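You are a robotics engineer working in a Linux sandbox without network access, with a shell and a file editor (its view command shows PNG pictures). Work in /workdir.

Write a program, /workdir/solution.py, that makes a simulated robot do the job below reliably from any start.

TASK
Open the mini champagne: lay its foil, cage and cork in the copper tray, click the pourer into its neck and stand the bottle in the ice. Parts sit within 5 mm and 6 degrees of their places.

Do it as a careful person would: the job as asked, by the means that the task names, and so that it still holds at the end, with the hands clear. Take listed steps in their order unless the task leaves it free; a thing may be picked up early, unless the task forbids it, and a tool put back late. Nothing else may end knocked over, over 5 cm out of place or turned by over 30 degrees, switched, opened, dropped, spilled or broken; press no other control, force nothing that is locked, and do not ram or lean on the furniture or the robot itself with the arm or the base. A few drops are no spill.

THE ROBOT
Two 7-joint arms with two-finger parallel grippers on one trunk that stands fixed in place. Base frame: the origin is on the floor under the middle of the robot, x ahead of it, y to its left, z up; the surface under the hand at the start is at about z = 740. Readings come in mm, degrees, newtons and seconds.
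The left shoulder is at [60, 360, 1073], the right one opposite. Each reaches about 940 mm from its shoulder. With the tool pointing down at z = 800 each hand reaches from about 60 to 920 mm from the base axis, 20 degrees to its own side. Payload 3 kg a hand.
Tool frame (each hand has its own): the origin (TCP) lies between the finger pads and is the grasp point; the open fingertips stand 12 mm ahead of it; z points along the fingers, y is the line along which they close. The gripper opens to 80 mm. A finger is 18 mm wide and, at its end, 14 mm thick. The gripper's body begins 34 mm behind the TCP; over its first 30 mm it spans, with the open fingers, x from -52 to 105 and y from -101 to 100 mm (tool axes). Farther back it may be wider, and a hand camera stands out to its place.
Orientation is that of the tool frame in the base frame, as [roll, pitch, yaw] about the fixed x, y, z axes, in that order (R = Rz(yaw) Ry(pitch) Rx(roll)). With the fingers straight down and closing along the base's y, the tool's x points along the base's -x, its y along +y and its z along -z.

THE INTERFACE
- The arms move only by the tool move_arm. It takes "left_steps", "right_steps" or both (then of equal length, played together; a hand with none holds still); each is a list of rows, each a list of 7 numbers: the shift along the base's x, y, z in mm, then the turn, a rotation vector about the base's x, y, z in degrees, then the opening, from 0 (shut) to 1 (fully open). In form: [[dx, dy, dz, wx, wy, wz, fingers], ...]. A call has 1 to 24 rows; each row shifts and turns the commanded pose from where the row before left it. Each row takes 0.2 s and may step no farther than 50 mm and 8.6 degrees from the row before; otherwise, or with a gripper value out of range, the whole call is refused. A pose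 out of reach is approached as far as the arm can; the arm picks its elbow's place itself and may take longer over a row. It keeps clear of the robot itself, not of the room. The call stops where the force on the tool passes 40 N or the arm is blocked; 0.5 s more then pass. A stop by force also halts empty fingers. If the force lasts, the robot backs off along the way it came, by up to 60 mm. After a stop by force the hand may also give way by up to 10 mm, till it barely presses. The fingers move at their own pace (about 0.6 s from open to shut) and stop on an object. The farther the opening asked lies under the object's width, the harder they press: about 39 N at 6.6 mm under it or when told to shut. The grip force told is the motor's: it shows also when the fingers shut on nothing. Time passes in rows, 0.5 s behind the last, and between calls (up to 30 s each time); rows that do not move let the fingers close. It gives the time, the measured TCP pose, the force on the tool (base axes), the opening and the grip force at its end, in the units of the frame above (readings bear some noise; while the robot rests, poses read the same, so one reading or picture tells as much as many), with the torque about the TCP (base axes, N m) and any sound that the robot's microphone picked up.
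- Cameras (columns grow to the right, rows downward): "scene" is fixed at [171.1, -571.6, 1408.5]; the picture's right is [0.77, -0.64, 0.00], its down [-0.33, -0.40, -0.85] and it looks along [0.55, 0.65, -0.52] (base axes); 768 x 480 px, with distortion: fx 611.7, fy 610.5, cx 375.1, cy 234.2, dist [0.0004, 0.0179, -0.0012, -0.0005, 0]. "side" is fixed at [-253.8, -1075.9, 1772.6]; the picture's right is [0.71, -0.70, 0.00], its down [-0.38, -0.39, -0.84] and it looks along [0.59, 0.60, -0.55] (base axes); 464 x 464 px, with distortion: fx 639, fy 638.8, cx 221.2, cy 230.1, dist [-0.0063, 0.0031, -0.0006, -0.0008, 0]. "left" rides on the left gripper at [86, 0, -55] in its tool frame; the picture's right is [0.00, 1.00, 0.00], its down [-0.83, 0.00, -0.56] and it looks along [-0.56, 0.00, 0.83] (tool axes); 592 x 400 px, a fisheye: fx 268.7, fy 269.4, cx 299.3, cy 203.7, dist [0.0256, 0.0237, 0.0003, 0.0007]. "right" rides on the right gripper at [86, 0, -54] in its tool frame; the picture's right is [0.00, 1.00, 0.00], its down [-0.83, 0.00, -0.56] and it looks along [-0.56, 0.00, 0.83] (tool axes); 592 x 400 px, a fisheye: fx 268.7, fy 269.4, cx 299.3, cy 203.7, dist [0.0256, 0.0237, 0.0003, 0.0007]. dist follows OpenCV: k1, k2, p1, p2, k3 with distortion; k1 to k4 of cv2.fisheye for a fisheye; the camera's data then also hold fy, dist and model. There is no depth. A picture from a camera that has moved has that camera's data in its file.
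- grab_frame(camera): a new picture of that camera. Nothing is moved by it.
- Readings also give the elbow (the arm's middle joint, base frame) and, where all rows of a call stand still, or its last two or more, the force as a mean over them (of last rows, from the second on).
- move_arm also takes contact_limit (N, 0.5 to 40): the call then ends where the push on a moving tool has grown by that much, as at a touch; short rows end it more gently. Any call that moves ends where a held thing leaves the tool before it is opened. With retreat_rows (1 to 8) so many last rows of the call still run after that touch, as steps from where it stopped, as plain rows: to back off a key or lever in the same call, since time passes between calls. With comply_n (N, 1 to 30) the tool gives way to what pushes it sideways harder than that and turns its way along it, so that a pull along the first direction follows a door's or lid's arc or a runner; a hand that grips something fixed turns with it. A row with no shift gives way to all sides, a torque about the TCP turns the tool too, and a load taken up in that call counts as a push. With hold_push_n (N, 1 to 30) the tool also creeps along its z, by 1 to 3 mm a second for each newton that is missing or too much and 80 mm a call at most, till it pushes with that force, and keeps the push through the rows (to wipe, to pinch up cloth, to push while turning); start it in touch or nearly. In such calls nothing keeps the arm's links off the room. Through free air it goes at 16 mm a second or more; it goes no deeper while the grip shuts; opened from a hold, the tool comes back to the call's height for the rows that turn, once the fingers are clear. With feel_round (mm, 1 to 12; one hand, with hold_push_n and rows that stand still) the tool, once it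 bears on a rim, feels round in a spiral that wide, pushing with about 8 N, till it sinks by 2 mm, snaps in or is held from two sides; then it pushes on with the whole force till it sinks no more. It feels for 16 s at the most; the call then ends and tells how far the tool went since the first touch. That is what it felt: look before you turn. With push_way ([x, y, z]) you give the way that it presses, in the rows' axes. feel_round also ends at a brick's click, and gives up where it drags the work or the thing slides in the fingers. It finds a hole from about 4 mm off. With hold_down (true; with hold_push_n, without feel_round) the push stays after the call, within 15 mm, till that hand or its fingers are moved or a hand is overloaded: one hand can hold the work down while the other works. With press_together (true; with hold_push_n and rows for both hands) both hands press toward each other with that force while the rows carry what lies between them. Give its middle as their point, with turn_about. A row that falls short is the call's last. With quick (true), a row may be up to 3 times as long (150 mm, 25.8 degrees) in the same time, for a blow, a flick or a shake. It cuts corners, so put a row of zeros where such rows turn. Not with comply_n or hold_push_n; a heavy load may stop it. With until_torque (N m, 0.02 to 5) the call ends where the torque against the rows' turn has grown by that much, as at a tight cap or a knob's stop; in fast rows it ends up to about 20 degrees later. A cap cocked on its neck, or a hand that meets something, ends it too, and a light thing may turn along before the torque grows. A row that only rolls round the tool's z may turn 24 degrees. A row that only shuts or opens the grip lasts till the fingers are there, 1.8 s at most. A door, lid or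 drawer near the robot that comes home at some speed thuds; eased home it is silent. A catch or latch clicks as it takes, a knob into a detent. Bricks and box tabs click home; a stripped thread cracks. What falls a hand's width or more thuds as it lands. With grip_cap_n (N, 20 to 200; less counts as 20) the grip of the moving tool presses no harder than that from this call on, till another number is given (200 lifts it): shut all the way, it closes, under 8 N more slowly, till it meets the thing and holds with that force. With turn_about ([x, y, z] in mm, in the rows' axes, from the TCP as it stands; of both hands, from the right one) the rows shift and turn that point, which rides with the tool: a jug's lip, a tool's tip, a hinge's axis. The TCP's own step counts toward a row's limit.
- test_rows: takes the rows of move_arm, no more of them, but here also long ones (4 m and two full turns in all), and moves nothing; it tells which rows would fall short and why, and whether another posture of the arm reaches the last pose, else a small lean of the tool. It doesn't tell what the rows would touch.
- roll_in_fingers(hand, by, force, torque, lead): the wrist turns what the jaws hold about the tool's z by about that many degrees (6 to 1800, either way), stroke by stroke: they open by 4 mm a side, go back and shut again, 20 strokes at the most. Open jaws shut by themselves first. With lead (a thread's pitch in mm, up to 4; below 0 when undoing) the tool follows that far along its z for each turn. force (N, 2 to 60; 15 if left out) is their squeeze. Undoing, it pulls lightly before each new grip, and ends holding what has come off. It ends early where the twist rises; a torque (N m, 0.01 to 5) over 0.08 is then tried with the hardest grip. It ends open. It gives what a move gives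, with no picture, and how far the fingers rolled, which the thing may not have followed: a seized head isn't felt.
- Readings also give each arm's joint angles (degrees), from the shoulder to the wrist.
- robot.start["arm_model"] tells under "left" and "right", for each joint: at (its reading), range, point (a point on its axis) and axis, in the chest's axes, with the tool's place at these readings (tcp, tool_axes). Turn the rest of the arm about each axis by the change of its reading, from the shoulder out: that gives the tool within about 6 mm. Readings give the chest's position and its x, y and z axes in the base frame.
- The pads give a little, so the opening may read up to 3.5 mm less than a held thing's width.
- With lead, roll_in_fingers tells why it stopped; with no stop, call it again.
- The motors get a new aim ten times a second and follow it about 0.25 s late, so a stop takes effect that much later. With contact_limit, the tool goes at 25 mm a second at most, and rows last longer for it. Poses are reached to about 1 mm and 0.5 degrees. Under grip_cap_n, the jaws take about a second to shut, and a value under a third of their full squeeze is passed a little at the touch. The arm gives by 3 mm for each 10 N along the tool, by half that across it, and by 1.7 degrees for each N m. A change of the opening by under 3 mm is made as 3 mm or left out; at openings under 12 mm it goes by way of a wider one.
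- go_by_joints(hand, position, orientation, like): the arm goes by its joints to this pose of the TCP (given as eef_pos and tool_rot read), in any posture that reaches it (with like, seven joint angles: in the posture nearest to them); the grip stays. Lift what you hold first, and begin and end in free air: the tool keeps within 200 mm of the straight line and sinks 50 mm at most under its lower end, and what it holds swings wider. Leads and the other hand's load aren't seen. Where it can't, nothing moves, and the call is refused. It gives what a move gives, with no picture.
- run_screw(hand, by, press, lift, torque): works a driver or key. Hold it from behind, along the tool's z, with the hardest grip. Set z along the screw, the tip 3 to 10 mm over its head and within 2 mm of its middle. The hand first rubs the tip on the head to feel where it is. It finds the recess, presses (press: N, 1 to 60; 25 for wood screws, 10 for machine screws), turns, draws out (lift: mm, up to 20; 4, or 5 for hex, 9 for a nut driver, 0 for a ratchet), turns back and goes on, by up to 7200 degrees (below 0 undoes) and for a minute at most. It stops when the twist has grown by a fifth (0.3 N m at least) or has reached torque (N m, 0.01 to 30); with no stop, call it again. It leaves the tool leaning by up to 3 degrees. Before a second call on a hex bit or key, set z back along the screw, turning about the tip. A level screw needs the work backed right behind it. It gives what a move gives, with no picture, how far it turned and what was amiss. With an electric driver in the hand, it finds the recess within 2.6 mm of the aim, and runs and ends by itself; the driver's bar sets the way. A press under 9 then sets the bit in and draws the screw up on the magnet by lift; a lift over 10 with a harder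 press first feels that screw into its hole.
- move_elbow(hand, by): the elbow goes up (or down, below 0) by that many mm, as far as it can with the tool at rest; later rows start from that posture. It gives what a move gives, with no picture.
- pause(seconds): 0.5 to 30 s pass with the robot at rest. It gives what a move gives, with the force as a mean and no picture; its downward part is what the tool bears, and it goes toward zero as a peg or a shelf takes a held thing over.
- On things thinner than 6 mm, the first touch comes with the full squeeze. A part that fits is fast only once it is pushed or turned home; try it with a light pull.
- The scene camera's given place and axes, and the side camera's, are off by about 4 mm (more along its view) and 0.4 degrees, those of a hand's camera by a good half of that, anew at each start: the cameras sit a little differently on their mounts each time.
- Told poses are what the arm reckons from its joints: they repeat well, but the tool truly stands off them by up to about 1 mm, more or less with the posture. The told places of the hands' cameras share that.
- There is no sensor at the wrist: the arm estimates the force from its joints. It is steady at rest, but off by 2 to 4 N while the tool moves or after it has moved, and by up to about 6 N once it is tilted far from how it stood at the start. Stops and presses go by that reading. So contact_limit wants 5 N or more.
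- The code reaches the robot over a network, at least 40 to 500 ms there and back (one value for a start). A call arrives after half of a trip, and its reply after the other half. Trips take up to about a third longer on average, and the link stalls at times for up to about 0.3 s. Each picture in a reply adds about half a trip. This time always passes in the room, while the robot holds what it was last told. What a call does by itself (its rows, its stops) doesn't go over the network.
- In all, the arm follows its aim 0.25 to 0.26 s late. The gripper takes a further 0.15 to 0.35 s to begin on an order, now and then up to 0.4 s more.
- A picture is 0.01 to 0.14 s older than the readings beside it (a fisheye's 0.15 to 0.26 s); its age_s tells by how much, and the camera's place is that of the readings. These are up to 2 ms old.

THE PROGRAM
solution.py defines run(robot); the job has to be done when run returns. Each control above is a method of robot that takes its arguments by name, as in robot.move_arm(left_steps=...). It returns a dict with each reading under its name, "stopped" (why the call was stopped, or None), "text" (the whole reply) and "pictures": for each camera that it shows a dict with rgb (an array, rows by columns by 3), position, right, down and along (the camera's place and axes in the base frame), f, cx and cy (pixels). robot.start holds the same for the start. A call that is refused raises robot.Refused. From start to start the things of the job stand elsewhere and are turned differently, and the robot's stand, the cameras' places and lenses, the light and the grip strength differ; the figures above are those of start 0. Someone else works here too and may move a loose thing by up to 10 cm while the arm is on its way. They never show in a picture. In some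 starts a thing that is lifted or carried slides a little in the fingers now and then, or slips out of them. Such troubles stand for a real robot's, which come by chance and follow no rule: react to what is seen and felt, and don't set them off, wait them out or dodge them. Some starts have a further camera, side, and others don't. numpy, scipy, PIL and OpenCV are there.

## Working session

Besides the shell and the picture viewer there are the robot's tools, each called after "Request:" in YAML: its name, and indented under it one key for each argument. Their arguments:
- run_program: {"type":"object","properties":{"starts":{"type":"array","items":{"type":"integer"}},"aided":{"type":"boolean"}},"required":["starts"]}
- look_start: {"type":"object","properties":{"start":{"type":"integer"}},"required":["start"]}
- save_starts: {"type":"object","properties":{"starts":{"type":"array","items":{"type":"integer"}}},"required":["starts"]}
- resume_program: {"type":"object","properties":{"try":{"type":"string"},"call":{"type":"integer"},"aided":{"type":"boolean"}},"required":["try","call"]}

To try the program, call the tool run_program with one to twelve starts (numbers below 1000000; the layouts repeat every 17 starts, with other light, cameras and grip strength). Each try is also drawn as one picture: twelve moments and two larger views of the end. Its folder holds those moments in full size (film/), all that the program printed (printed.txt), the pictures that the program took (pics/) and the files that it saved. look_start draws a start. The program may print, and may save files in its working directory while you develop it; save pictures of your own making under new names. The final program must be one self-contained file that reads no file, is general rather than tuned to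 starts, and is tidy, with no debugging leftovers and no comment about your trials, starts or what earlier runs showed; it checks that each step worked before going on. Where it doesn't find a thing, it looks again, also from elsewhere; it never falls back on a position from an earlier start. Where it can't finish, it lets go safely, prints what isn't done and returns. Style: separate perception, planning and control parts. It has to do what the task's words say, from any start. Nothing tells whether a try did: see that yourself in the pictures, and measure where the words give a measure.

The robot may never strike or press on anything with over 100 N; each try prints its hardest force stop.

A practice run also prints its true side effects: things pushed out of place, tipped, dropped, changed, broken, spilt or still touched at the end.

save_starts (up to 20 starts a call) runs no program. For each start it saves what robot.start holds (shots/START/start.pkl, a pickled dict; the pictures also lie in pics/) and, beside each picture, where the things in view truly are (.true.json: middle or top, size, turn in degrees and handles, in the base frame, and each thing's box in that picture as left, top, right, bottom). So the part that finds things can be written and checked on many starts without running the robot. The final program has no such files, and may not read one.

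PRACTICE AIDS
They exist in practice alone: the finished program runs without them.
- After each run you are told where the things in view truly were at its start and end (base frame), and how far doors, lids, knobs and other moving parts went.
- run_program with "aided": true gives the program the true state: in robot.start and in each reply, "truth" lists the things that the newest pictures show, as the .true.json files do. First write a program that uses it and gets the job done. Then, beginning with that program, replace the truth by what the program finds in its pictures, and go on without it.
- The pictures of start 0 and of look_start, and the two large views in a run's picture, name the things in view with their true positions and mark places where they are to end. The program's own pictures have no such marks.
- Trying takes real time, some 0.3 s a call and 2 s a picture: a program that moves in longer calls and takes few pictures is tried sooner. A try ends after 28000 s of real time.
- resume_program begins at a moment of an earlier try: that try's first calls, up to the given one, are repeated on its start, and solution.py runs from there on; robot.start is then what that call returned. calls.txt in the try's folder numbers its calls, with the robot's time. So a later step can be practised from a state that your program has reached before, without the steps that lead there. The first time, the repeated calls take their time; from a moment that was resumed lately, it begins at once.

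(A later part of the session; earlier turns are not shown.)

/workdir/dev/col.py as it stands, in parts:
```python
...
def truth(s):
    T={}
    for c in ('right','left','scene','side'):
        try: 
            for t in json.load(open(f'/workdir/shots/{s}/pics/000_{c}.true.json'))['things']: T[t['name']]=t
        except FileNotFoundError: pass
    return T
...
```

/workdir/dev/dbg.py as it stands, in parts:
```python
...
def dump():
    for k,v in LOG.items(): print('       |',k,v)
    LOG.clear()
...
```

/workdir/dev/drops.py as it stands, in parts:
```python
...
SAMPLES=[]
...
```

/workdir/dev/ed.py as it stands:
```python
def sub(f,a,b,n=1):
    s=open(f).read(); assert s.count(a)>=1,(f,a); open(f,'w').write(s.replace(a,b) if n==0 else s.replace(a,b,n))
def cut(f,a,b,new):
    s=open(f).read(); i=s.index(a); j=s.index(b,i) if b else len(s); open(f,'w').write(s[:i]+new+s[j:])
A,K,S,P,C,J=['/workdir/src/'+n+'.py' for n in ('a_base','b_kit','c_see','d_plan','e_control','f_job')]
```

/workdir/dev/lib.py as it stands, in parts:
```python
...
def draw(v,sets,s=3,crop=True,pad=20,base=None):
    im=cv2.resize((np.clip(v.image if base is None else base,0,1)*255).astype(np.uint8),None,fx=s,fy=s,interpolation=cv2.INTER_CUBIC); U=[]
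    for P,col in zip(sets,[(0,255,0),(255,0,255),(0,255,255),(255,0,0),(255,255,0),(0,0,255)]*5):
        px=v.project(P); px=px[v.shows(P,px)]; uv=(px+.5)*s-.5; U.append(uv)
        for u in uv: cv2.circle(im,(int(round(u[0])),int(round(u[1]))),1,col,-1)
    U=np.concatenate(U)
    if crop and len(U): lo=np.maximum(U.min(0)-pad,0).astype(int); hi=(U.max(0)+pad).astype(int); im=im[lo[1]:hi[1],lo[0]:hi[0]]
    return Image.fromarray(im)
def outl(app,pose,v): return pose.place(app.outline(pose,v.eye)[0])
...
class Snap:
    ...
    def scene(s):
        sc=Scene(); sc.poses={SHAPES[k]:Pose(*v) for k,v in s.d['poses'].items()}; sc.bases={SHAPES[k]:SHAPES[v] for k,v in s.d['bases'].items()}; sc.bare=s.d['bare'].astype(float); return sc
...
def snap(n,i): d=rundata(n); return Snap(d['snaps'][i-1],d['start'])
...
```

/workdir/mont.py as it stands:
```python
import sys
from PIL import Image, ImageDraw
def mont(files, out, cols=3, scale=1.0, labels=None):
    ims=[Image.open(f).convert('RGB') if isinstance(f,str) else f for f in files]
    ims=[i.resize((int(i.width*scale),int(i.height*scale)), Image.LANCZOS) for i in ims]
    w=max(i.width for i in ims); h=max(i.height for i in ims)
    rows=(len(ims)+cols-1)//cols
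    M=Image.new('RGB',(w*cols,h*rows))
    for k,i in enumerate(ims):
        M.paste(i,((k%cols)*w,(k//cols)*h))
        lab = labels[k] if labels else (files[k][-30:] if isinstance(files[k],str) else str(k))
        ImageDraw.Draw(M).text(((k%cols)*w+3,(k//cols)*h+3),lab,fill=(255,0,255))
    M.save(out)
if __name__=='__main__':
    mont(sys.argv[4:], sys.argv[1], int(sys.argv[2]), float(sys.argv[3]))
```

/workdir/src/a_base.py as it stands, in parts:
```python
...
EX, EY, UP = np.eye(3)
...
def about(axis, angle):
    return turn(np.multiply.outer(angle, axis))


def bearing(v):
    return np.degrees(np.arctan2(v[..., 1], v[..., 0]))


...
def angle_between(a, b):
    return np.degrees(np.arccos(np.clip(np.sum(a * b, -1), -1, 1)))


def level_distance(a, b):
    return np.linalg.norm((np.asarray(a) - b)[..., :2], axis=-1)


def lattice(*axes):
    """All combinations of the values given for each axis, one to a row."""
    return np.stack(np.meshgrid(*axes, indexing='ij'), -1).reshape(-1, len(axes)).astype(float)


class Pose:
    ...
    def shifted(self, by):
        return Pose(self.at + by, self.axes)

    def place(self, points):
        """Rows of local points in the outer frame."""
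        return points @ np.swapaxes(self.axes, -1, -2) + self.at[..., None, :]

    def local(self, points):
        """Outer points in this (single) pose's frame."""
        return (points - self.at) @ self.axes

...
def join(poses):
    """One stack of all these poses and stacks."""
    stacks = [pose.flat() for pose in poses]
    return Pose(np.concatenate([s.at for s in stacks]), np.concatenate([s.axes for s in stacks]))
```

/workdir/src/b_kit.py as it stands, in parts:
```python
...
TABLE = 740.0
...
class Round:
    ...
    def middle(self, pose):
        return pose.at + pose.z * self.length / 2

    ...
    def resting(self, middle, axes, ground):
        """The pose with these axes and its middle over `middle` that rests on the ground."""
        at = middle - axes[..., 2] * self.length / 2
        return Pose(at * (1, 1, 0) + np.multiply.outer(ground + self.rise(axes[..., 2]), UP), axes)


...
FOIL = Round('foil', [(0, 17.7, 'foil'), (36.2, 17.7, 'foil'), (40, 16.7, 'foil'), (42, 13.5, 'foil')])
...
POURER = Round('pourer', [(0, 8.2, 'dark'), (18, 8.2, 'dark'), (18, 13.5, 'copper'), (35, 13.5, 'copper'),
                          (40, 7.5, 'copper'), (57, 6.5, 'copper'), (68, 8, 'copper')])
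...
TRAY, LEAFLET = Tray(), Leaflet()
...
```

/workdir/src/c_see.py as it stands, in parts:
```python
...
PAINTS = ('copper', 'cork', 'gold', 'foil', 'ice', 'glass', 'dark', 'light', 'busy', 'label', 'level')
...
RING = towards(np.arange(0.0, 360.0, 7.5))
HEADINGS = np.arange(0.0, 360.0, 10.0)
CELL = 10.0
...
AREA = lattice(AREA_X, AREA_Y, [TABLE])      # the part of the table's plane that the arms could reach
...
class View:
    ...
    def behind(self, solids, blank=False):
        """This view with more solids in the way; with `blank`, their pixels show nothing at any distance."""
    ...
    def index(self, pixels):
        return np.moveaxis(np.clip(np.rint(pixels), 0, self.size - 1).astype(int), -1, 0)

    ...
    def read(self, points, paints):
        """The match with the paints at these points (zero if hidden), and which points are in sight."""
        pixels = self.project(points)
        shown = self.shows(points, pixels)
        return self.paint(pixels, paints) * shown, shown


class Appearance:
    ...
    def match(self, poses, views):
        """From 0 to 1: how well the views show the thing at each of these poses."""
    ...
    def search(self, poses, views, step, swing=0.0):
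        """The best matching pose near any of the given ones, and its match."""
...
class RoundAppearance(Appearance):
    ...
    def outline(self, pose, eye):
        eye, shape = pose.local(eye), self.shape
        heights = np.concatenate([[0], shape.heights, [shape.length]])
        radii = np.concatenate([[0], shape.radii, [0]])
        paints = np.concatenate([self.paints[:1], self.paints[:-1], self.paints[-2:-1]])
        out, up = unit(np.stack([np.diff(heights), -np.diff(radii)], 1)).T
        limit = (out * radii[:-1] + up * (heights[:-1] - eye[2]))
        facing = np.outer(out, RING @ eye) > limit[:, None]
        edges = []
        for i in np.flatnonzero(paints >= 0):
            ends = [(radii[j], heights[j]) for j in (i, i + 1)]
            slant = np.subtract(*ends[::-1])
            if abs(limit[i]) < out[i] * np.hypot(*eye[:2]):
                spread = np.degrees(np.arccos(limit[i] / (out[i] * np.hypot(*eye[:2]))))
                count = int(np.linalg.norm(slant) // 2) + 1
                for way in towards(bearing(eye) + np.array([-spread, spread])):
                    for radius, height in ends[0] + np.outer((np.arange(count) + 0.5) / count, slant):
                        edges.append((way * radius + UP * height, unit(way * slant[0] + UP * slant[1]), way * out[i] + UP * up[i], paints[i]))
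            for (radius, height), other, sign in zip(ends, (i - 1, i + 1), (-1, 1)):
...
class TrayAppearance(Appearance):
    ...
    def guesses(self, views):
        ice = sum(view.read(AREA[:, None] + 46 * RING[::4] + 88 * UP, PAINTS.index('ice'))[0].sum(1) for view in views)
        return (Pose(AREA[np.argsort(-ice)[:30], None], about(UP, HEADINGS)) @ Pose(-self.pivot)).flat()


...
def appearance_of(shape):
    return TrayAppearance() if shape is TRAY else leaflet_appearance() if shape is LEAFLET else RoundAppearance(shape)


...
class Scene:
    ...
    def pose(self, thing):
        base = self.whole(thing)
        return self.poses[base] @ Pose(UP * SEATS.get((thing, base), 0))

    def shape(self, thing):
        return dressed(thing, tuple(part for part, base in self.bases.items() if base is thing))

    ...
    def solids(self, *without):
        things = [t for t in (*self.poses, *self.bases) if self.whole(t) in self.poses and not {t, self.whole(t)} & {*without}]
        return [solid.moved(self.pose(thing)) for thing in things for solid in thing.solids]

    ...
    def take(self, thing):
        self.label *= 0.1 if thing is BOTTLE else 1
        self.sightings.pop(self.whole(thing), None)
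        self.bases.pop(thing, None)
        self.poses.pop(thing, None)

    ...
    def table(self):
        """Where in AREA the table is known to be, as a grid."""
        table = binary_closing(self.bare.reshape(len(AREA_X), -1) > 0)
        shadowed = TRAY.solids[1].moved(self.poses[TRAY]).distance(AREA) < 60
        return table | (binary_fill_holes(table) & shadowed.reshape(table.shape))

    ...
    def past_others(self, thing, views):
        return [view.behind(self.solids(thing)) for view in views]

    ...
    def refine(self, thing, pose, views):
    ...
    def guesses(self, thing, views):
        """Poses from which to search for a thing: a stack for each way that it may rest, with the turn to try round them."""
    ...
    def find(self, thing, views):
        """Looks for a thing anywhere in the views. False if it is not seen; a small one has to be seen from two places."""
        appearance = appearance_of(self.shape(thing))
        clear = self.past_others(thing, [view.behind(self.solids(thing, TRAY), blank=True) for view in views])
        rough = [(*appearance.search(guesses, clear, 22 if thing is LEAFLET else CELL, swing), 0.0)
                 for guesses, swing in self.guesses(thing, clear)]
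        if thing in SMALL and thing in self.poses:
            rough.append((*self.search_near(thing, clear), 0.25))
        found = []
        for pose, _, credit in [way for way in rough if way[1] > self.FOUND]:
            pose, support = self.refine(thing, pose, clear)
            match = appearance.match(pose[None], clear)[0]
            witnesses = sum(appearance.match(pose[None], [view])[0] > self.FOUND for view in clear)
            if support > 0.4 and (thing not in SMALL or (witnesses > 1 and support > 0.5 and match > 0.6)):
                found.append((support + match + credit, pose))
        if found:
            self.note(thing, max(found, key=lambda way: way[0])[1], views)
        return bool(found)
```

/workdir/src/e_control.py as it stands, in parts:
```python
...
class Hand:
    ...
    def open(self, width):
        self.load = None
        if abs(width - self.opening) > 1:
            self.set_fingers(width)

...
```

```bash
cd /workdir; cat dev/drops.py; cat dev/lib.py; cat dev/y43.py; cat dev/y44.py; ls runs/059_start147; tail -5 runs/059_start147/printed.txt
```

```text
# the dropped-part samples of run 058: (run, part, index of the last of five pictures)
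import re
SAMPLES=[]
for s in (136,137,138,139,142,144,146,147):
    for l in open(f'/workdir/runs/058_start{s}/printed.txt'):
        if l.startswith('SAMPLE'): SAMPLES.append(((58,s),SHAPES[l.split()[1]],int(l.split()[2])))
# loads src/*.py as one namespace and adds drawing helpers
import sys,pickle,json,glob,time,os; sys.path.insert(0,'/workdir')
for _f in sorted(glob.glob('/workdir/src/*.py')): exec(compile(open(_f).read(),_f,'exec'))
from PIL import Image
from mont import mont
np.set_printoptions(precision=2,suppress=True,linewidth=200)
def start(s): return pickle.load(open(f'/workdir/shots/{s}/start.pkl','rb'))
def tool_of(st,h): return Pose(st[h+'_eef_pos'],Rotation.from_euler('xyz',st[h+'_tool_rot'],degrees=True).as_matrix())
def truth_of(s):
    T={}
    for c in ('right','left','scene','side'):
        try:
            for t in json.load(open(f'/workdir/shots/{s}/pics/000_{c}.true.json'))['things']: T[t['name']]=t
        except FileNotFoundError: pass
    return T
def pic_of(png):
    d=json.load(open(png[:-4]+'.json')); d['rgb']=np.array(Image.open(png).convert('RGB')); return d
def draw(v,sets,s=3,crop=True,pad=20,base=None):
    im=cv2.resize((np.clip(v.image if base is None else base,0,1)*255).astype(np.uint8),None,fx=s,fy=s,interpolation=cv2.INTER_CUBIC); U=[]
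    for P,col in zip(sets,[(0,255,0),(255,0,255),(0,255,255),(255,0,0),(255,255,0),(0,0,255)]*5):
        px=v.project(P); px=px[v.shows(P,px)]; uv=(px+.5)*s-.5; U.append(uv)
        for u in uv: cv2.circle(im,(int(round(u[0])),int(round(u[1]))),1,col,-1)
    U=np.concatenate(U)
    if crop and len(U): lo=np.maximum(U.min(0)-pad,0).astype(int); hi=(U.max(0)+pad).astype(int); im=im[lo[1]:hi[1],lo[0]:hi[0]]
    return Image.fromarray(im)
def outl(app,pose,v): return pose.place(app.outline(pose,v.eye)[0])
SHAPES={t.name:t for t in (TRAY,LEAFLET,STAND,BOTTLE,FOIL,CAGE,CORK,POURER)}
class Snap:
    """one picture of a run with the program's state before it"""
    def __init__(s,d,st):
        s.d=d; s.st=st; s.side=d['side']; r=d['reading']; s.tool=tool_of(r,s.side); s.width=r[s.side+'_width']; s.truth=d['truth']; s.n=d['n']
        o='left' if s.side=='right' else 'right'
        s.other=Arm(st,o).solids(np.array(r[o+'_joint angles']),r[o+'_width'])
        s.view=View(d['picture'],Pose(*d['mount']),hand_solids(s.tool,s.width)).behind(s.other)
        s.held=d['load'] and Pose(*d['load'][1]); s.load=d['load'] and SHAPES[d['load'][0]]
    def scene(s):
        sc=Scene(); sc.poses={SHAPES[k]:Pose(*v) for k,v in s.d['poses'].items()}; sc.bases={SHAPES[k]:SHAPES[v] for k,v in s.d['bases'].items()}; sc.bare=s.d['bare'].astype(float); return sc
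def rundir(n): return glob.glob(f'/workdir/runs/{n:03d}_*' if isinstance(n,int) else '/workdir/runs/%03d_start%d'%n)[0]
_RUNS={}
def rundata(n):
    if n not in _RUNS:
        if len(_RUNS)>2: _RUNS.clear()
        _RUNS[n]=pickle.load(open(rundir(n)+'/snaps.pkl','rb'))
    return _RUNS[n]
def snap(n,i): d=rundata(n); return Snap(d['snaps'][i-1],d['start'])
def scatter(sets,xr,yr,title='',size=(620,420),lines=()):
    im=np.full((size[1],size[0],3),255,np.uint8)
    def px(x,y): return np.stack([(np.asarray(x)-xr[0])/(xr[1]-xr[0])*size[0],(yr[1]-np.asarray(y))/(yr[1]-yr[0])*size[1]],-1).astype(int)
    for ax,r in enumerate((xr,yr)):
        st=next(s for s in (.25,.5,1,2,5,10,20,50,100) if (r[1]-r[0])/s<17)
        for v in np.arange(np.ceil(r[0]/st)*st,r[1],st):
            a,b=(px(v,yr[0]),px(v,yr[1])) if ax==0 else (px(xr[0],v),px(xr[1],v))
            cv2.line(im,tuple(map(int,a)),tuple(map(int,b)),(215,215,215) if v else (120,120,120),1); cv2.putText(im,f'{v:g}',(int(a[0])+2,int(a[1])-3),0,.38,(0,0,0))
    for (x,y),col in zip(sets,[(220,0,0),(0,0,220),(0,150,0),(200,120,0),(150,0,150),(0,160,160)]*9):
        for u in px(x,y): cv2.circle(im,tuple(map(int,u)),1,col,-1 if len(x)<1500 else 0) if len(x)<1500 else (0<=u[0]<size[0] and 0<=u[1]<size[1] and im.__setitem__((u[1],u[0]),col))
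    for x,y in lines: cv2.polylines(im,[px(x,y).astype(np.int32)],False,(0,0,0),1)
    cv2.putText(im,title,(60,14),0,.5,(0,0,0)); return Image.fromarray(im)
def all_snaps(runs):
    for run in runs:
        for i in range(3,len(rundata(run)['snaps'])+1): yield run,i,snap(run,i)

# practice only: drops each small thing over the table and takes pictures of it
_rng = np.random.default_rng()
def _collect(self, thing):
    hand = self.right
    goal = rest_goal(thing, self.spots(hand, thing)[:1]) if thing is not POURER else NECK_GOAL
    if thing in (FOIL, CAGE): goal = tray_goal(thing, False)
    if thing is CORK: goal = free_spin(CORK.resting(self.spots(hand, thing)[0], np.eye(3)[None], TABLE), 0, HOVER)
    t = self.approach(hand, thing, lambda: self.planner(hand, thing).transfer(thing, self.scene.pose(thing), GRIPS[thing], goal))
    self.pick_up(hand, thing, t)
    for _ in range(60):
        spot = np.array([_rng.uniform(600, 760), _rng.uniform(-380, -20), _rng.uniform(860, 980)])
        if self.scene.room(thing)[level_distance(AREA, spot).argmin()] < 15 and _rng.random() < 0.8: continue
        end = Pose(spot, about(towards(_rng.uniform(0, 360)), _rng.uniform(15, 55)) @ hand.tool.axes)
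        cost, path, _ = self.planner(hand).route(hand.joints, hand.tool, end, hand.load.grip.opening, hand.load)
        if cost < 2: break
    hand.move(path); hand.open(GRIPS[thing].opening); _log('    FORCED DROP', thing.name, _desc(hand.tool))
    self.rig.call('pause', seconds=2)
    focus = hand.tool.at * (1, 1, 0) + (TABLE + 30) * UP
    used = []
    def shoot(target, fronts):
        with suppress(NoWay, Setback):
            self.travel(hand, self.planner(hand).lookout(target, 230, used, fronts)); used.append(self.look(hand).eye)
    shoot(focus, ASLANT); shoot(focus, ASLANT)
    tr = next((s['truth'][thing.name] for s in _S['snaps'][:-3:-1] if thing.name in s['truth']), None)
    if tr is None or tr['centre'][2] < 700: _log('    LOST', thing.name); return
    c = np.array(tr['centre'], float); used.clear()
    shoot(c, UP[None]); shoot(c, ASLANT); shoot(c, ASLANT)
    _log('    SAMPLE', thing.name, _S['pics'], tr['centre'], tr.get('tilt'), tr['yaw']); print('SAMPLE', thing.name, _S['pics'], tr['centre'], tr.get('tilt'))
    self.scene.put(thing, thing.resting(c, np.eye(3), TABLE))
_steps = Job.steps
def _new(self):
    return _steps(self)[:3] + [(t.name, lambda t=t: _collect(self, t)) for t in SMALL]
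Job.steps = _new
def run(robot): _run2(robot)

def run(robot):
    rig = Rig(robot); R = Hand(rig, 'right'); R.opening = 0
    def show(tag):
        T = {t['name']: t for c in ('right', 'scene') for t in robot.grab_frame(camera=c)['truth']}
        print(tag, 'w', R.width, R.read('grip_force'), 'z', round(R.tool.at[2], 1), {k[-4:]: (T[k]['centre'][2], T[k].get('tilt')) for k in ('gold foil', 'wire cage', 'small cork') if k in T}, rig.sounds); rig.sounds = ''
    pick = Pose((*R.tool.at[:2], 943.2), R.tool.axes)
    R.set_fingers(54); show('open')
    for depth in (15, 0, 15, 10, 0, 18):
        p = pick.shifted(-depth * UP)
        R.move_to(p, 5); R.grip_lightly(35.4); show(f'grip {depth}')
        R.lift(p.shifted(48 * UP)); show('  lifted')
        R.feel_to(p.shifted(3 * UP), 3); R.set_fingers(54); show('  back')
calls.txt
film
film.png
pics
printed.txt
solution.py
  lifted w 33.4 2.6 z 990.7 {'foil': (977.0, 0), 'cage': (934.0, 0), 'cork': (931.0, 0)} 
  back w 54.5 0.1 z 945.9 {'foil': (933.0, 0), 'cage': (934.0, 0), 'cork': (931.0, 0)} 
grip 18 w 33.5 3.3 z 925.4 {'foil': (933.0, 0)} 
  lifted w 33.3 3.1 z 972.7 {'foil': (978.0, 0), 'cage': (934.0, 0), 'cork': (931.0, 0)} 
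  back w 54.3 0.2 z 928.0 {'foil': (933.0, 0), 'cage': (934.0, 0), 'cork': (931.0, 0)} 
```

```bash
cd /workdir/dev; export OMP_NUM_THREADS=1 OPENBLAS_NUM_THREADS=1
cat > q60.py <<'E'
exec(open('lib.py').read()); exec(open('drops.py').read())
only=sys.argv[1:] 
for run,part,i in SAMPLES:
    if only and part.name not in only: continue
    S=[snap(run,k) for k in range(i-4,i+1)]; t=S[2].truth.get(part.name) or S[3].truth.get(part.name) or S[4].truth[part.name]
    out=[]
    for use in ((0,1),(3,4),(3,4,2)):
        sc=S[use[-1]].scene(); sc.take(part)
        if part is not POURER: sc.bases.pop(part,None)
        if sc.find(part,[S[k].view for k in use]):
            p=sc.poses[part]; out.append(f"e{level_distance(part.middle(p),np.array(t['centre'],float)):5.1f} t{angle_between(p.z,UP):3.0f} b{bearing(p.z):4.0f}")
        else: out.append('      none      ')
    print(run[1],part.name.ljust(6),i,t['centre'],'tilt',t.get('tilt'),'yaw',t['yaw'],'|',' | '.join(out),flush=True)
E
time python q60.py
```

```text
136 foil   12 [736.0, -366.0, 761.0] tilt 0 yaw 158.0 | e  1.8 t  0 b-166 | e  2.0 t  0 b  55 | e  2.1 t  0 b-132
136 cork   21 [624.0, -179.0, 757.0] tilt 0 yaw 149.0 | e  0.9 t  0 b-168 | e  1.8 t  0 b  80 | e  1.6 t  0 b  66
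136 pourer 27 [631.0, -336.0, 754.0] tilt 90 yaw -170.0 |       none       |       none       |       none      
137 foil   14 [723.0, -209.0, 758.0] tilt 90 yaw 161.0 | e  1.4 t  0 b-175 | e  2.2 t 90 b  69 | e  1.9 t 90 b  70Traceback (most recent call last):
  File "/workdir/dev/q60.py", line 10, in <module>
    if sc.find(part,[S[k].view for k in use]):
       ~~~~~~~^^^^^^^^^^^^^^^^^^^^^^^^^^^^^^^
  File "/workdir/src/c_see.py", line 646, in find
    pose, support = self.refine(thing, pose, clear)
                    ~~~~~~~~~~~^^^^^^^^^^^^^^^^^^^^
  File "/workdir/src/c_see.py", line 577, in refine
    return appearance_of(self.shape(thing)).fit(pose, views, spread, frame)
           ~~~~~~~~~~~~~~~~~~~~~~~~~~~~~~~~~~~~^^^^^^^^^^^^^^^^^^^^^^^^^^^^
  File "/workdir/src/c_see.py", line 151, in fit
    slopes, strength, extent, crease = map(np.concatenate, zip(*[self.edges(variants, view, offsets, blur) for view in views]))
                                                                 ~~~~~~~~~~^^^^^^^^^^^^^^^^^^^^^^^^^^^^^^^
  File "/workdir/src/c_see.py", line 164, in edges
    points, along, outward, paints = self.outline(variants[0], view.eye)
                                     ~~~~~~~~~~~~^^^^^^^^^^^^^^^^^^^^^^^
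  File "/workdir/src/c_see.py", line 265, in outline
    points, along, outward, paints = map(np.array, zip(*edges))
    ^^^^^^^^^^^^^^^^^^^^^^^^^^^^^^
ValueError: not enough values to unpack (expected 4, got 0)

real	0m15.612s
user	0m14.340s
sys	0m0.543s
```

```bash
cd /workdir/dev; export OMP_NUM_THREADS=1 OPENBLAS_NUM_THREADS=1
cat > /tmp/e.py <<'E'
from ed import *
sub(C,"""        eye, shape = pose.local(eye), self.shape
        heights = np.concatenate([[0], shape.heights, [shape.length]])
        radii = np.concatenate([[0], shape.radii, [0]])
        paints = np.concatenate([self.paints[:1], self.paints[:-1], self.paints[-2:-1]])
""","""        eye, shape, painted = pose.local(eye), self.shape, self.paints >= 0
        heights, radii = np.pad(shape.heights[painted], 1, 'edge'), np.pad(shape.radii[painted], 1)
        paints = np.pad(self.paints[painted][:-1], 1, 'edge')
""")
sub(C,"        for i in np.flatnonzero(paints >= 0):\n","        for i in range(len(paints)):\n")
E
PYTHONPATH=. python /tmp/e.py; time python q60.py
```

```text
136 foil   12 [736.0, -366.0, 761.0] tilt 0 yaw 158.0 | e  1.8 t  0 b-166 | e  2.0 t  0 b  55 | e  2.1 t  0 b-132
136 cork   21 [624.0, -179.0, 757.0] tilt 0 yaw 149.0 | e  0.9 t  0 b-168 | e  1.8 t  0 b  80 | e  1.6 t  0 b  66
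136 pourer 27 [631.0, -336.0, 754.0] tilt 90 yaw -170.0 |       none       |       none       |       none      
137 foil   14 [723.0, -209.0, 758.0] tilt 90 yaw 161.0 | e  1.4 t  0 b-175 | e  2.2 t 90 b  69 | e  1.9 t 90 b  70Traceback (most recent call last):
  File "/tmp/e.py", line 2, in <module>
    sub(C,"""        eye, shape = pose.local(eye), self.shape
    ~~~^^^^^^^^^^^^^^^^^^^^^^^^^^^^^^^^^^^^^^^^^^^^^^^^^^^^^^
            heights = np.concatenate([[0], shape.heights, [shape.length]])
            ^^^^^^^^^^^^^^^^^^^^^^^^^^^^^^^^^^^^^^^^^^^^^^^^^^^^^^^^^^^^^^
    ...<4 lines>...
            paints = np.pad(self.paints[painted][:-1], 1, 'edge')
            ^^^^^^^^^^^^^^^^^^^^^^^^^^^^^^^^^^^^^^^^^^^^^^^^^^^^^
    """)
    ^^^^
  File "/workdir/dev/ed.py", line 2, in sub
    s=open(f).read(); assert s.count(a)>=1,(f,a); open(f,'w').write(s.replace(a,b) if n==0 else s.replace(a,b,n))
                             ^^^^^^^^^^^^^
AssertionError: ('/workdir/src/e_control.py', '        eye, shape = pose.local(eye), self.shape\n        heights = np.concatenate([[0], shape.heights, [shape.length]])\n        radii = np.concatenate([[0], shape.radii, [0]])\n        paints = np.concatenate([self.paints[:1], self.paints[:-1], self.paints[-2:-1]])\n')
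Traceback (most recent call last):
  File "/workdir/dev/q60.py", line 10, in <module>
    if sc.find(part,[S[k].view for k in use]):
       ~~~~~~~^^^^^^^^^^^^^^^^^^^^^^^^^^^^^^^
  File "/workdir/src/c_see.py", line 646, in find
    pose, support = self.refine(thing, pose, clear)
                    ~~~~~~~~~~~^^^^^^^^^^^^^^^^^^^^
  File "/workdir/src/c_see.py", line 577, in refine
    return appearance_of(self.shape(thing)).fit(pose, views, spread, frame)
           ~~~~~~~~~~~~~~~~~~~~~~~~~~~~~~~~~~~~^^^^^^^^^^^^^^^^^^^^^^^^^^^^
  File "/workdir/src/c_see.py", line 151, in fit
    slopes, strength, extent, crease = map(np.concatenate, zip(*[self.edges(variants, view, offsets, blur) for view in views]))
                                                                 ~~~~~~~~~~^^^^^^^^^^^^^^^^^^^^^^^^^^^^^^^
  File "/workdir/src/c_see.py", line 164, in edges
    points, along, outward, paints = self.outline(variants[0], view.eye)
                                     ~~~~~~~~~~~~^^^^^^^^^^^^^^^^^^^^^^^
  File "/workdir/src/c_see.py", line 265, in outline
    points, along, outward, paints = map(np.array, zip(*edges))
    ^^^^^^^^^^^^^^^^^^^^^^^^^^^^^^
ValueError: not enough values to unpack (expected 4, got 0)

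real	0m15.689s
user	0m14.747s
sys	0m0.353s
```

```bash
cd /workdir/dev; export OMP_NUM_THREADS=1 OPENBLAS_NUM_THREADS=1
sed -i 's/sub(C,/sub(S,/' /tmp/e.py; PYTHONPATH=. python /tmp/e.py; time python q60.py
```

```text
136 foil   12 [736.0, -366.0, 761.0] tilt 0 yaw 158.0 | e  1.8 t  0 b-166 | e  2.0 t  0 b  55 | e  2.1 t  0 b-132
136 cork   21 [624.0, -179.0, 757.0] tilt 0 yaw 149.0 | e  0.9 t  0 b-168 | e  1.8 t  0 b  80 | e  1.6 t  0 b  66
136 pourer 27 [631.0, -336.0, 754.0] tilt 90 yaw -170.0 |       none       |       none       |       none      
137 foil   14 [723.0, -209.0, 758.0] tilt 90 yaw 161.0 | e  1.4 t  0 b-175 | e  2.2 t 90 b  69 | e  1.9 t 90 b  70
137 cage   20 [753.0, 140.0, 757.0] tilt 180 yaw 124.0 | e  3.8 t180 b  36 | e  1.5 t180 b  37 | e  1.2 t180 b  37
137 cork   26 [598.0, -168.0, 752.0] tilt 76 yaw -165.0 | e  0.8 t 76 b -55 | e  0.2 t 76 b -54 | e  0.6 t 76 b -54
137 pourer 32 [810.0, -384.0, 754.0] tilt 90 yaw -141.0 |       none       |       none       |       none      
138 foil   13 [662.0, -293.0, 761.0] tilt 0 yaw 43.0 | e  2.0 t  0 b 120 | e  1.7 t  0 b  11 | e  2.0 t  0 b-173
138 cage   19 [726.0, -116.0, 765.0] tilt 130 yaw -156.0 |       none       |       none       |       none      
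138 cork   25 [795.0, -398.0, 757.0] tilt 180 yaw 77.0 | e  1.6 t180 b  -2 | e  0.7 t180 b  49 | e  1.0 t180 b  16
138 pourer 31 [533.0, -150.0, 754.0] tilt 90 yaw -79.0 |       none       |       none       |       none      
139 foil   12 [671.0, -34.0, 762.0] tilt 90 yaw -145.0 | e  1.4 t 90 b 125 | e  2.2 t 90 b -57 | e  1.0 t 90 b 125
139 cork   21 [606.0, -131.0, 752.0] tilt 76 yaw 127.0 | e  2.1 t 76 b 176 | e  1.7 t 90 b 169 | e  2.4 t 90 b 174
139 pourer 27 [762.0, -306.0, 754.0] tilt 90 yaw 39.0 |       none       |       none       |       none      
142 foil   12 [695.0, -22.0, 758.0] tilt 90 yaw -146.0 | e  1.8 t 90 b 124 | e  0.5 t 90 b 123 | e  1.1 t 90 b 123
142 cork   21 [641.0, -241.0, 752.0] tilt 76 yaw -138.0 | e  1.1 t 76 b 117 | e  1.2 t 76 b 117 | e  1.6 t 76 b 118
142 pourer 27 [712.0, -84.0, 762.0] tilt 63 yaw 82.0 |       none       |       none       |       none      
144 foil   12 [652.0, -27.0, 758.0] tilt 90 yaw -87.0 | e  2.5 t 90 b-178 |       none       | e  1.6 t 90 b   5
144 cage   18 [644.0, 141.0, 757.0] tilt 180 yaw 33.0 |       none       | e  1.9 t180 b -72 | e  1.5 t180 b 122
144 cork   24 [598.0, -247.0, 752.0] tilt 76 yaw 24.0 | e  1.2 t 76 b -62 | e  1.3 t 76 b -60 | e  1.8 t 76 b -61
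144 pourer 30 [624.0, -243.0, 754.0] tilt 90 yaw -9.0 |       none       |       none       |       none      
146 foil   12 [633.0, -333.0, 758.0] tilt 90 yaw 72.0 | e  1.9 t 90 b 162 | e  2.5 t 90 b -19 | e  2.2 t 90 b -19
146 cage   18 [581.0, -364.0, 757.0] tilt 180 yaw 21.0 | e  1.7 t180 b -76 | e  1.7 t180 b -64 | e  1.9 t180 b -53
146 cork   24 [803.0, 15.0, 752.0] tilt 76 yaw -51.0 |       none       | e  1.8 t 76 b-134 | e  2.1 t 76 b-135
146 pourer 30 [628.0, -271.0, 760.0] tilt 67 yaw 97.0 |       none       | e180.1 t 90 b 110 |       none      
147 foil   12 [744.0, -323.0, 757.0] tilt 90 yaw 8.0 | e  2.2 t 90 b  96 | e  3.0 t 90 b 100 | e  2.4 t 90 b 100
real	0m59.934s
user	0m56.341s
sys	0m1.355s
```

```bash
cd /workdir/dev; export OMP_NUM_THREADS=1 OPENBLAS_NUM_THREADS=1
cat > q61.py <<'E'
exec(open('lib.py').read()); exec(open('drops.py').read())
ims=[]
for run,part,i in SAMPLES:
    if part is not POURER: continue
    S=[snap(run,k) for k in range(i-4,i+1)]; t=S[2].truth.get(part.name) or S[3].truth.get(part.name); c=np.array(t['centre'],float)
    sc=S[4].scene(); sc.take(part); app=appearance_of(part); views=[s.view for s in S[2:]]
    g=part.resting(c,about(UP,HEADINGS)@about(EY,t['tilt']),TABLE); g=g.shifted(UP*(c[2]-part.middle(g[0])[2]))
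    p,m=app.search(g,views,4,10); p2,sup=sc.refine(part,p,views)
    print(run,t['tilt'],t['yaw'],'b',round(bearing(p2.z)),'match',round(m,2),[round(app.match(p2[None],[v])[0],2) for v in views],'sup',round(sup,2),part.middle(p2)-c)
    for v in views[:2]:
        ims.append(draw(v,[outl(app,p2,v)],s=3,pad=30))
        ims.append(draw(v,[outl(app,p2,v)],s=3,pad=30,base=v.paints[...,[0,6,1]]))
mont(ims,8,200).save('/tmp/m.png') if False else None
import inspect; print(inspect.signature(mont))
pickle.dump(ims,open('/tmp/ims.pkl','wb'))
E
time python q61.py; cat ../mont.py
```

```text
(58, 136) 90 -170.0 b -80 match 0.91 [np.float64(0.81), np.float64(0.88), np.float64(0.94)] sup 0.99 [ 1.57 -0.25 -1.11]
(58, 137) 90 -141.0 b 129 match 0.84 [np.float64(0.76), np.float64(0.71), np.float64(0.99)] sup 0.96 [-0.16  0.49 -1.27]
(58, 138) 90 -79.0 b -169 match 0.74 [np.float64(0.86), np.float64(0.34), np.float64(0.92)] sup 0.93 [ 1.   -0.57 -1.91]
(58, 139) 90 39.0 b 129 match 0.8 [np.float64(0.7), np.float64(0.66), np.float64(0.98)] sup 0.92 [ 0.92 -0.92 -2.47]
(58, 142) 63 82.0 b 171 match 0.42 [np.float64(0.52), np.float64(0.12), np.float64(0.32)] sup 0.33 [-1.29  4.24  0.13]
(58, 144) 90 -9.0 b 81 match 0.91 [np.float64(0.83), np.float64(0.91), np.float64(0.94)] sup 0.96 [ 1.44  1.42 -1.14]
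(58, 146) 67 97.0 b 9 match 0.62 [np.float64(0.44), np.float64(0.7), np.float64(0.58)] sup 0.78 [-0.37 -1.51 -0.66]
(files, out, cols=3, scale=1.0, labels=None)
import sys
from PIL import Image, ImageDraw
def mont(files, out, cols=3, scale=1.0, labels=None):
    ims=[Image.open(f).convert('RGB') if isinstance(f,str) else f for f in files]
    ims=[i.resize((int(i.width*scale),int(i.height*scale)), Image.LANCZOS) for i in ims]
    w=max(i.width for i in ims); h=max(i.height for i in ims)
    rows=(len(ims)+cols-1)//cols
    M=Image.new('RGB',(w*cols,h*rows))
    for k,i in enumerate(ims):
        M.paste(i,((k%cols)*w,(k//cols)*h))
        lab = labels[k] if labels else (files[k][-30:] if isinstance(files[k],str) else str(k))
        ImageDraw.Draw(M).text(((k%cols)*w+3,(k//cols)*h+3),lab,fill=(255,0,255))
    M.save(out)
if __name__=='__main__':
    mont(sys.argv[4:], sys.argv[1], int(sys.argv[2]), float(sys.argv[3]))
real	0m3.861s
user	0m3.590s
sys	0m0.296s
```

```bash
cd /workdir/dev; export OMP_NUM_THREADS=1 OPENBLAS_NUM_THREADS=1
cat > q62.py <<'E'
exec(open('lib.py').read()); exec(open('drops.py').read())
for run,thing,i in SAMPLES:
    S=[snap(run,k) for k in range(i-4,i+1)]; t=S[2].truth.get(thing.name) or S[3].truth.get(thing.name); c=np.array(t['centre'],float)
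    out=[]
    for use in ((0,1),(3,4)):
        self=S[use[-1]].scene(); self.take(thing)
        views=self.past_others(thing,[S[k].view.behind(self.solids(thing,TRAY),blank=True) for k in use])
        on_table = distance_transform_edt(~binary_fill_holes(self.table())).ravel() * CELL < 60
        middles = (AREA[on_table, None] + lattice(*[(0, CELL / 2)] * 2, [0])).reshape(-1, 3)
        ground = self.ground(middles); paint=PAINTS.index(thing.paints[-1])
        probes = middles[:, None] + (ground[:, None] - TABLE + np.array([14, 30]))[..., None] * UP
        a=sum(view.read(probes, paint)[0].max(1) for view in views)
        b=sum(view.read(probes[:,:1]+(thing.length/2+15)*RING[::6], paint)[0].mean(1) for view in views)
        near=level_distance(middles,c)<7
        rank=lambda s:int((s>s[near].max()).sum()) if near.any() else -1
        out.append((rank(a),rank(a-b),rank(a-2*b),rank(a-3*b),round(float(a[near].max()),2) if near.any() else 0))
    print(run[1],thing.name,t['tilt'],out)
E
time python q62.py
```

```text
136 foil 0 [(0, 0, 0, 0, 2.0), (0, 0, 1, 1, 2.0)]
136 cork 0 [(0, 0, 0, 0, 2.0), (0, 0, 0, 0, 2.0)]
136 pourer 90 [(0, 0, 0, 0, 2.0), (0, 0, 0, 0, 2.0)]
137 foil 90 [(0, 0, 0, 0, 2.0), (0, 0, 0, 0, 2.0)]
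137 cage 180 [(0, 0, 0, 0, 2.0), (0, 0, 0, 0, 2.0)]
137 cork 76 [(0, 0, 0, 0, 2.0), (0, 0, 0, 0, 2.0)]
137 pourer 90 [(121, 118, 113, 109, 1.0), (0, 0, 0, 0, 2.0)]
138 foil 0 [(0, 0, 0, 0, 2.0), (0, 19, 19, 61, 2.0)]
138 cage 130 [(243, 238, 235, 214, 0.0), (2, 2, 2, 2, 1.0)]
138 cork 180 [(0, 0, 0, 0, 2.0), (0, 0, 0, 0, 2.0)]
138 pourer 90 [(243, 233, 224, 208, 1.0), (87, 25, 25, 25, 1.97)]
139 foil 90 [(0, 0, 0, 0, 2.0), (0, 0, 0, 0, 2.0)]
139 cork 76 [(0, 0, 0, 0, 2.0), (0, 0, 0, 0, 2.0)]
139 pourer 90 [(49, 47, 46, 46, 1.0), (0, 0, 0, 0, 2.0)]
142 foil 90 [(0, 0, 0, 0, 2.0), (0, 3, 3, 3, 2.0)]
142 cork 76 [(0, 0, 0, 0, 2.0), (0, 0, 0, 0, 2.0)]
142 pourer 63 [(0, 0, 0, 0, 2.0), (0, 0, 0, 0, 2.0)]
144 foil 90 [(0, 2, 2, 2, 2.0), (0, 2, 2, 2, 2.0)]
144 cage 180 [(9, 9, 7, 7, 1.0), (0, 0, 0, 0, 2.0)]
144 cork 76 [(0, 0, 0, 0, 2.0), (0, 0, 0, 0, 2.0)]
144 pourer 90 [(0, 0, 0, 0, 2.0), (0, 0, 0, 0, 2.0)]
146 foil 90 [(0, 0, 0, 0, 2.0), (0, 14, 14, 14, 2.0)]
146 cage 180 [(0, 0, 0, 0, 2.0), (0, 4, 5, 6, 2.0)]
146 cork 76 [(0, 0, 0, 0, 2.0), (0, 0, 0, 0, 2.0)]
146 pourer 67 [(0, 125, 130, 131, 2.0), (0, 202, 209, 214, 2.0)]
147 foil 90 [(0, 0, 0, 0, 2.0), (0, 3, 3, 3, 2.0)]
real	0m11.885s
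user	0m11.653s
sys	0m0.251s
```

```bash
cd /workdir/dev; export OMP_NUM_THREADS=1 OPENBLAS_NUM_THREADS=1
cat > q63.py <<'E'
exec(open('lib.py').read()); exec(open('drops.py').read())
for run,thing,i in SAMPLES:
    if thing is not POURER: continue
    S=[snap(run,k) for k in range(i-4,i+1)]; t=S[2].truth.get(thing.name) or S[3].truth.get(thing.name); c=np.array(t['centre'],float)
    self=S[4].scene(); self.take(thing); app=appearance_of(self.shape(thing))
    clear=self.past_others(thing,[S[k].view.behind(self.solids(thing,TRAY),blank=True) for k in (3,4)])
    print(run,c,[k.name for k in self.poses])
    for g,sw in self.guesses(thing,clear):
        m=app.match(g,clear); near=level_distance(thing.middle(g),c)<8
        p,v=app.search(g,clear,CELL,sw); p2,sup=self.refine(thing,p,clear)
        print('   ',len(g),near.sum(),round(m[near].max(),2) if near.any() else None,round(m.max(),2),thing.middle(p)-c,round(v,2),round(sup,2),app.match(p2[None],clear),[app.match(p2[None],[v])[0].round(2) for v in clear])
E
time python q63.py
```

```text
(58, 136) [ 631. -336.  754.] ['tray', 'leaflet', 'stand', 'bottle', 'foil', 'cork']
    600 8 0.27 0.55 [ 45.  213.5  24. ] 0.65 0.35 [0.46] [np.float64(0.2), np.float64(0.11)]
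    600 8 0.22 0.57 [ 40. 215.  24.] 0.67 0.22 [0.55] [np.float64(0.43), np.float64(0.67)]
    10800 144 0.91 0.91 [ 40.5 275.5   3.5] 0.97 0.83 [0.4] [np.float64(0.33), np.float64(0.04)]
(58, 137) [ 810. -384.  754.] ['tray', 'leaflet', 'stand', 'bottle', 'foil', 'cage', 'cork']
    600 9 0.42 0.55 [-86. 263.  20.] 0.57 0.31 [0.56] [np.float64(0.56), np.float64(0.0)]
    600 9 0.36 0.62 [-88.5 245.   20. ] 0.62 0.19 [0.57] [np.float64(0.57), np.float64(0.0)]
    10800 162 0.78 0.96 [-75.  289.    3.5] 1.0 0.95 [0.48] [np.float64(0.48), np.float64(0.0)]
(58, 138) [ 533. -150.  754.] ['tray', 'leaflet', 'stand', 'bottle', 'foil', 'cage', 'cork']
    600 7 0.21 0.57 [213.5 -39.   20. ] 0.62 0.39 [0.59] [np.float64(0.0), np.float64(0.59)]
    600 7 0.13 0.65 [156. 175.  24.] 0.76 0.2 [0.56] [np.float64(0.0), np.float64(0.56)]
    10800 126 0.57 0.99 [236.  -45.    3.5] 1.0 0.79 [0.92] [np.float64(0.0), np.float64(0.92)]
(58, 139) [ 762. -306.  754.] ['tray', 'leaflet', 'stand', 'bottle', 'foil', 'cork']
    600 7 0.39 0.73 [ 90.  189.5  24. ] 0.8 0.65 [0.55] [np.float64(0.0), np.float64(0.55)]
    600 7 0.32 0.74 [ 79. 182.  24.] 0.77 0.4 [0.73] [np.float64(0.0), np.float64(0.73)]
    10800 126 0.8 0.95 [-28.  296.    3.5] 1.0 0.66 [0.96] [np.float64(0.96), np.float64(0.0)]
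(58, 142) [712. -84. 762.] ['tray', 'leaflet', 'stand', 'bottle', 'foil', 'cork']
    600 7 0.24 0.55 [102.5  55.   16. ] 0.69 0.45 [0.15] [np.float64(0.0), np.float64(0.15)]
    600 7 0.3 0.57 [98.5 59.  16. ] 0.62 0.19 [-0.2] [np.float64(0.0), np.float64(-0.2)]
    10800 126 0.43 0.86 [96.  61.  -4.5] 1.0 0.8 [0.82] [np.float64(0.33), np.float64(0.75)]
(58, 144) [ 624. -243.  754.] ['tray', 'leaflet', 'stand', 'bottle', 'foil', 'cage', 'cork']
    600 7 0.17 0.73 [ 93.5 141.5  24. ] 0.85 0.51 [0.43] [np.float64(0.0), np.float64(0.43)]
    600 7 0.31 0.62 [209.5 118.   24. ] 0.65 0.39 [-0.11] [np.float64(0.04), np.float64(-0.15)]
    10800 126 0.89 0.89 [223.5 130.5   3.5] 1.0 0.78 [0.82] [np.float64(0.44), np.float64(0.67)]
(58, 146) [ 628. -271.  760.] ['tray', 'leaflet', 'stand', 'bottle', 'foil', 'cage', 'cork']
    600 7 0.33 0.48 [122. 137.  18.] 0.58 0.23 [0.39] [np.float64(-0.01), np.float64(0.54)]
    600 7 0.29 0.42 [60. 43. 18.] 0.45 0.22 [0.43] [np.float64(0.42), np.float64(0.44)]
    10800 126 0.57 0.73 [178.  -10.5  -6.5] 0.79 0.62 [0.78] [np.float64(0.67), np.float64(0.58)]
real	0m10.872s
user	0m10.485s
sys	0m0.293s
```

```bash
cd /workdir/dev; export OMP_NUM_THREADS=1 OPENBLAS_NUM_THREADS=1
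cat > /tmp/e.py <<'E'
from ed import *
sub(S,"""        clear = self.past_others(thing, [view.behind(self.solids(thing, TRAY), blank=True) for view in views])
""","""        lookalikes = self.solids(thing) if thing is POURER else self.solids(thing, TRAY)
        clear = self.past_others(thing, [view.behind(lookalikes, blank=True) for view in views])
""")
E
PYTHONPATH=. python /tmp/e.py; python q60.py pourer
cat > q64.py <<'E'
exec(open('lib.py').read()); exec(open('drops.py').read())
ims=[]
for run,part,i in SAMPLES:
    if part is not FOIL: continue
    S=[snap(run,k) for k in range(i-4,i+1)]; t=S[2].truth.get(part.name) or S[3].truth.get(part.name); c=np.array(t['centre'],float)
    if t['tilt']!=90: continue
    sc=S[4].scene(); sc.take(part); app=appearance_of(part); views=[s.view for s in S[2:]]
    p=part.resting(c,about(UP,t['yaw']-90)@about(EY,90),c[2]-17.7); p2,sup=sc.refine(part,p,views)
    for v in views:
        a=draw(v,[p2.place(np.array([[0,0,-12.]])),p2.place(np.array([[0,0,54.],[25,0,21],[-25,0,21],[0,25,21],[0,-25,21]]))],s=4,pad=30); ims.append(a)
mont(ims,'/tmp/m.png',6,0.8)
E
python q64.py
```

```text
136 pourer 27 [631.0, -336.0, 754.0] tilt 90 yaw -170.0 | e  1.1 t 90 b -80 | e  1.6 t 90 b -80 | e  1.6 t 90 b -80
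137 pourer 32 [810.0, -384.0, 754.0] tilt 90 yaw -141.0 |       none       | e  0.7 t 90 b 129 | e  0.5 t 90 b 129
138 pourer 31 [533.0, -150.0, 754.0] tilt 90 yaw -79.0 |       none       |       none       | e  1.2 t 90 b-169
139 pourer 27 [762.0, -306.0, 754.0] tilt 90 yaw 39.0 |       none       | e  0.7 t 90 b 128 | e  1.4 t 90 b 129
142 pourer 27 [712.0, -84.0, 762.0] tilt 63 yaw 82.0 |       none       |       none       |       none      
144 pourer 30 [624.0, -243.0, 754.0] tilt 90 yaw -9.0 | e  1.6 t 90 b  81 | e  1.7 t 90 b  81 | e  2.1 t 90 b  81
146 pourer 30 [628.0, -271.0, 760.0] tilt 67 yaw 97.0 |       none       |       none       |       none      
```

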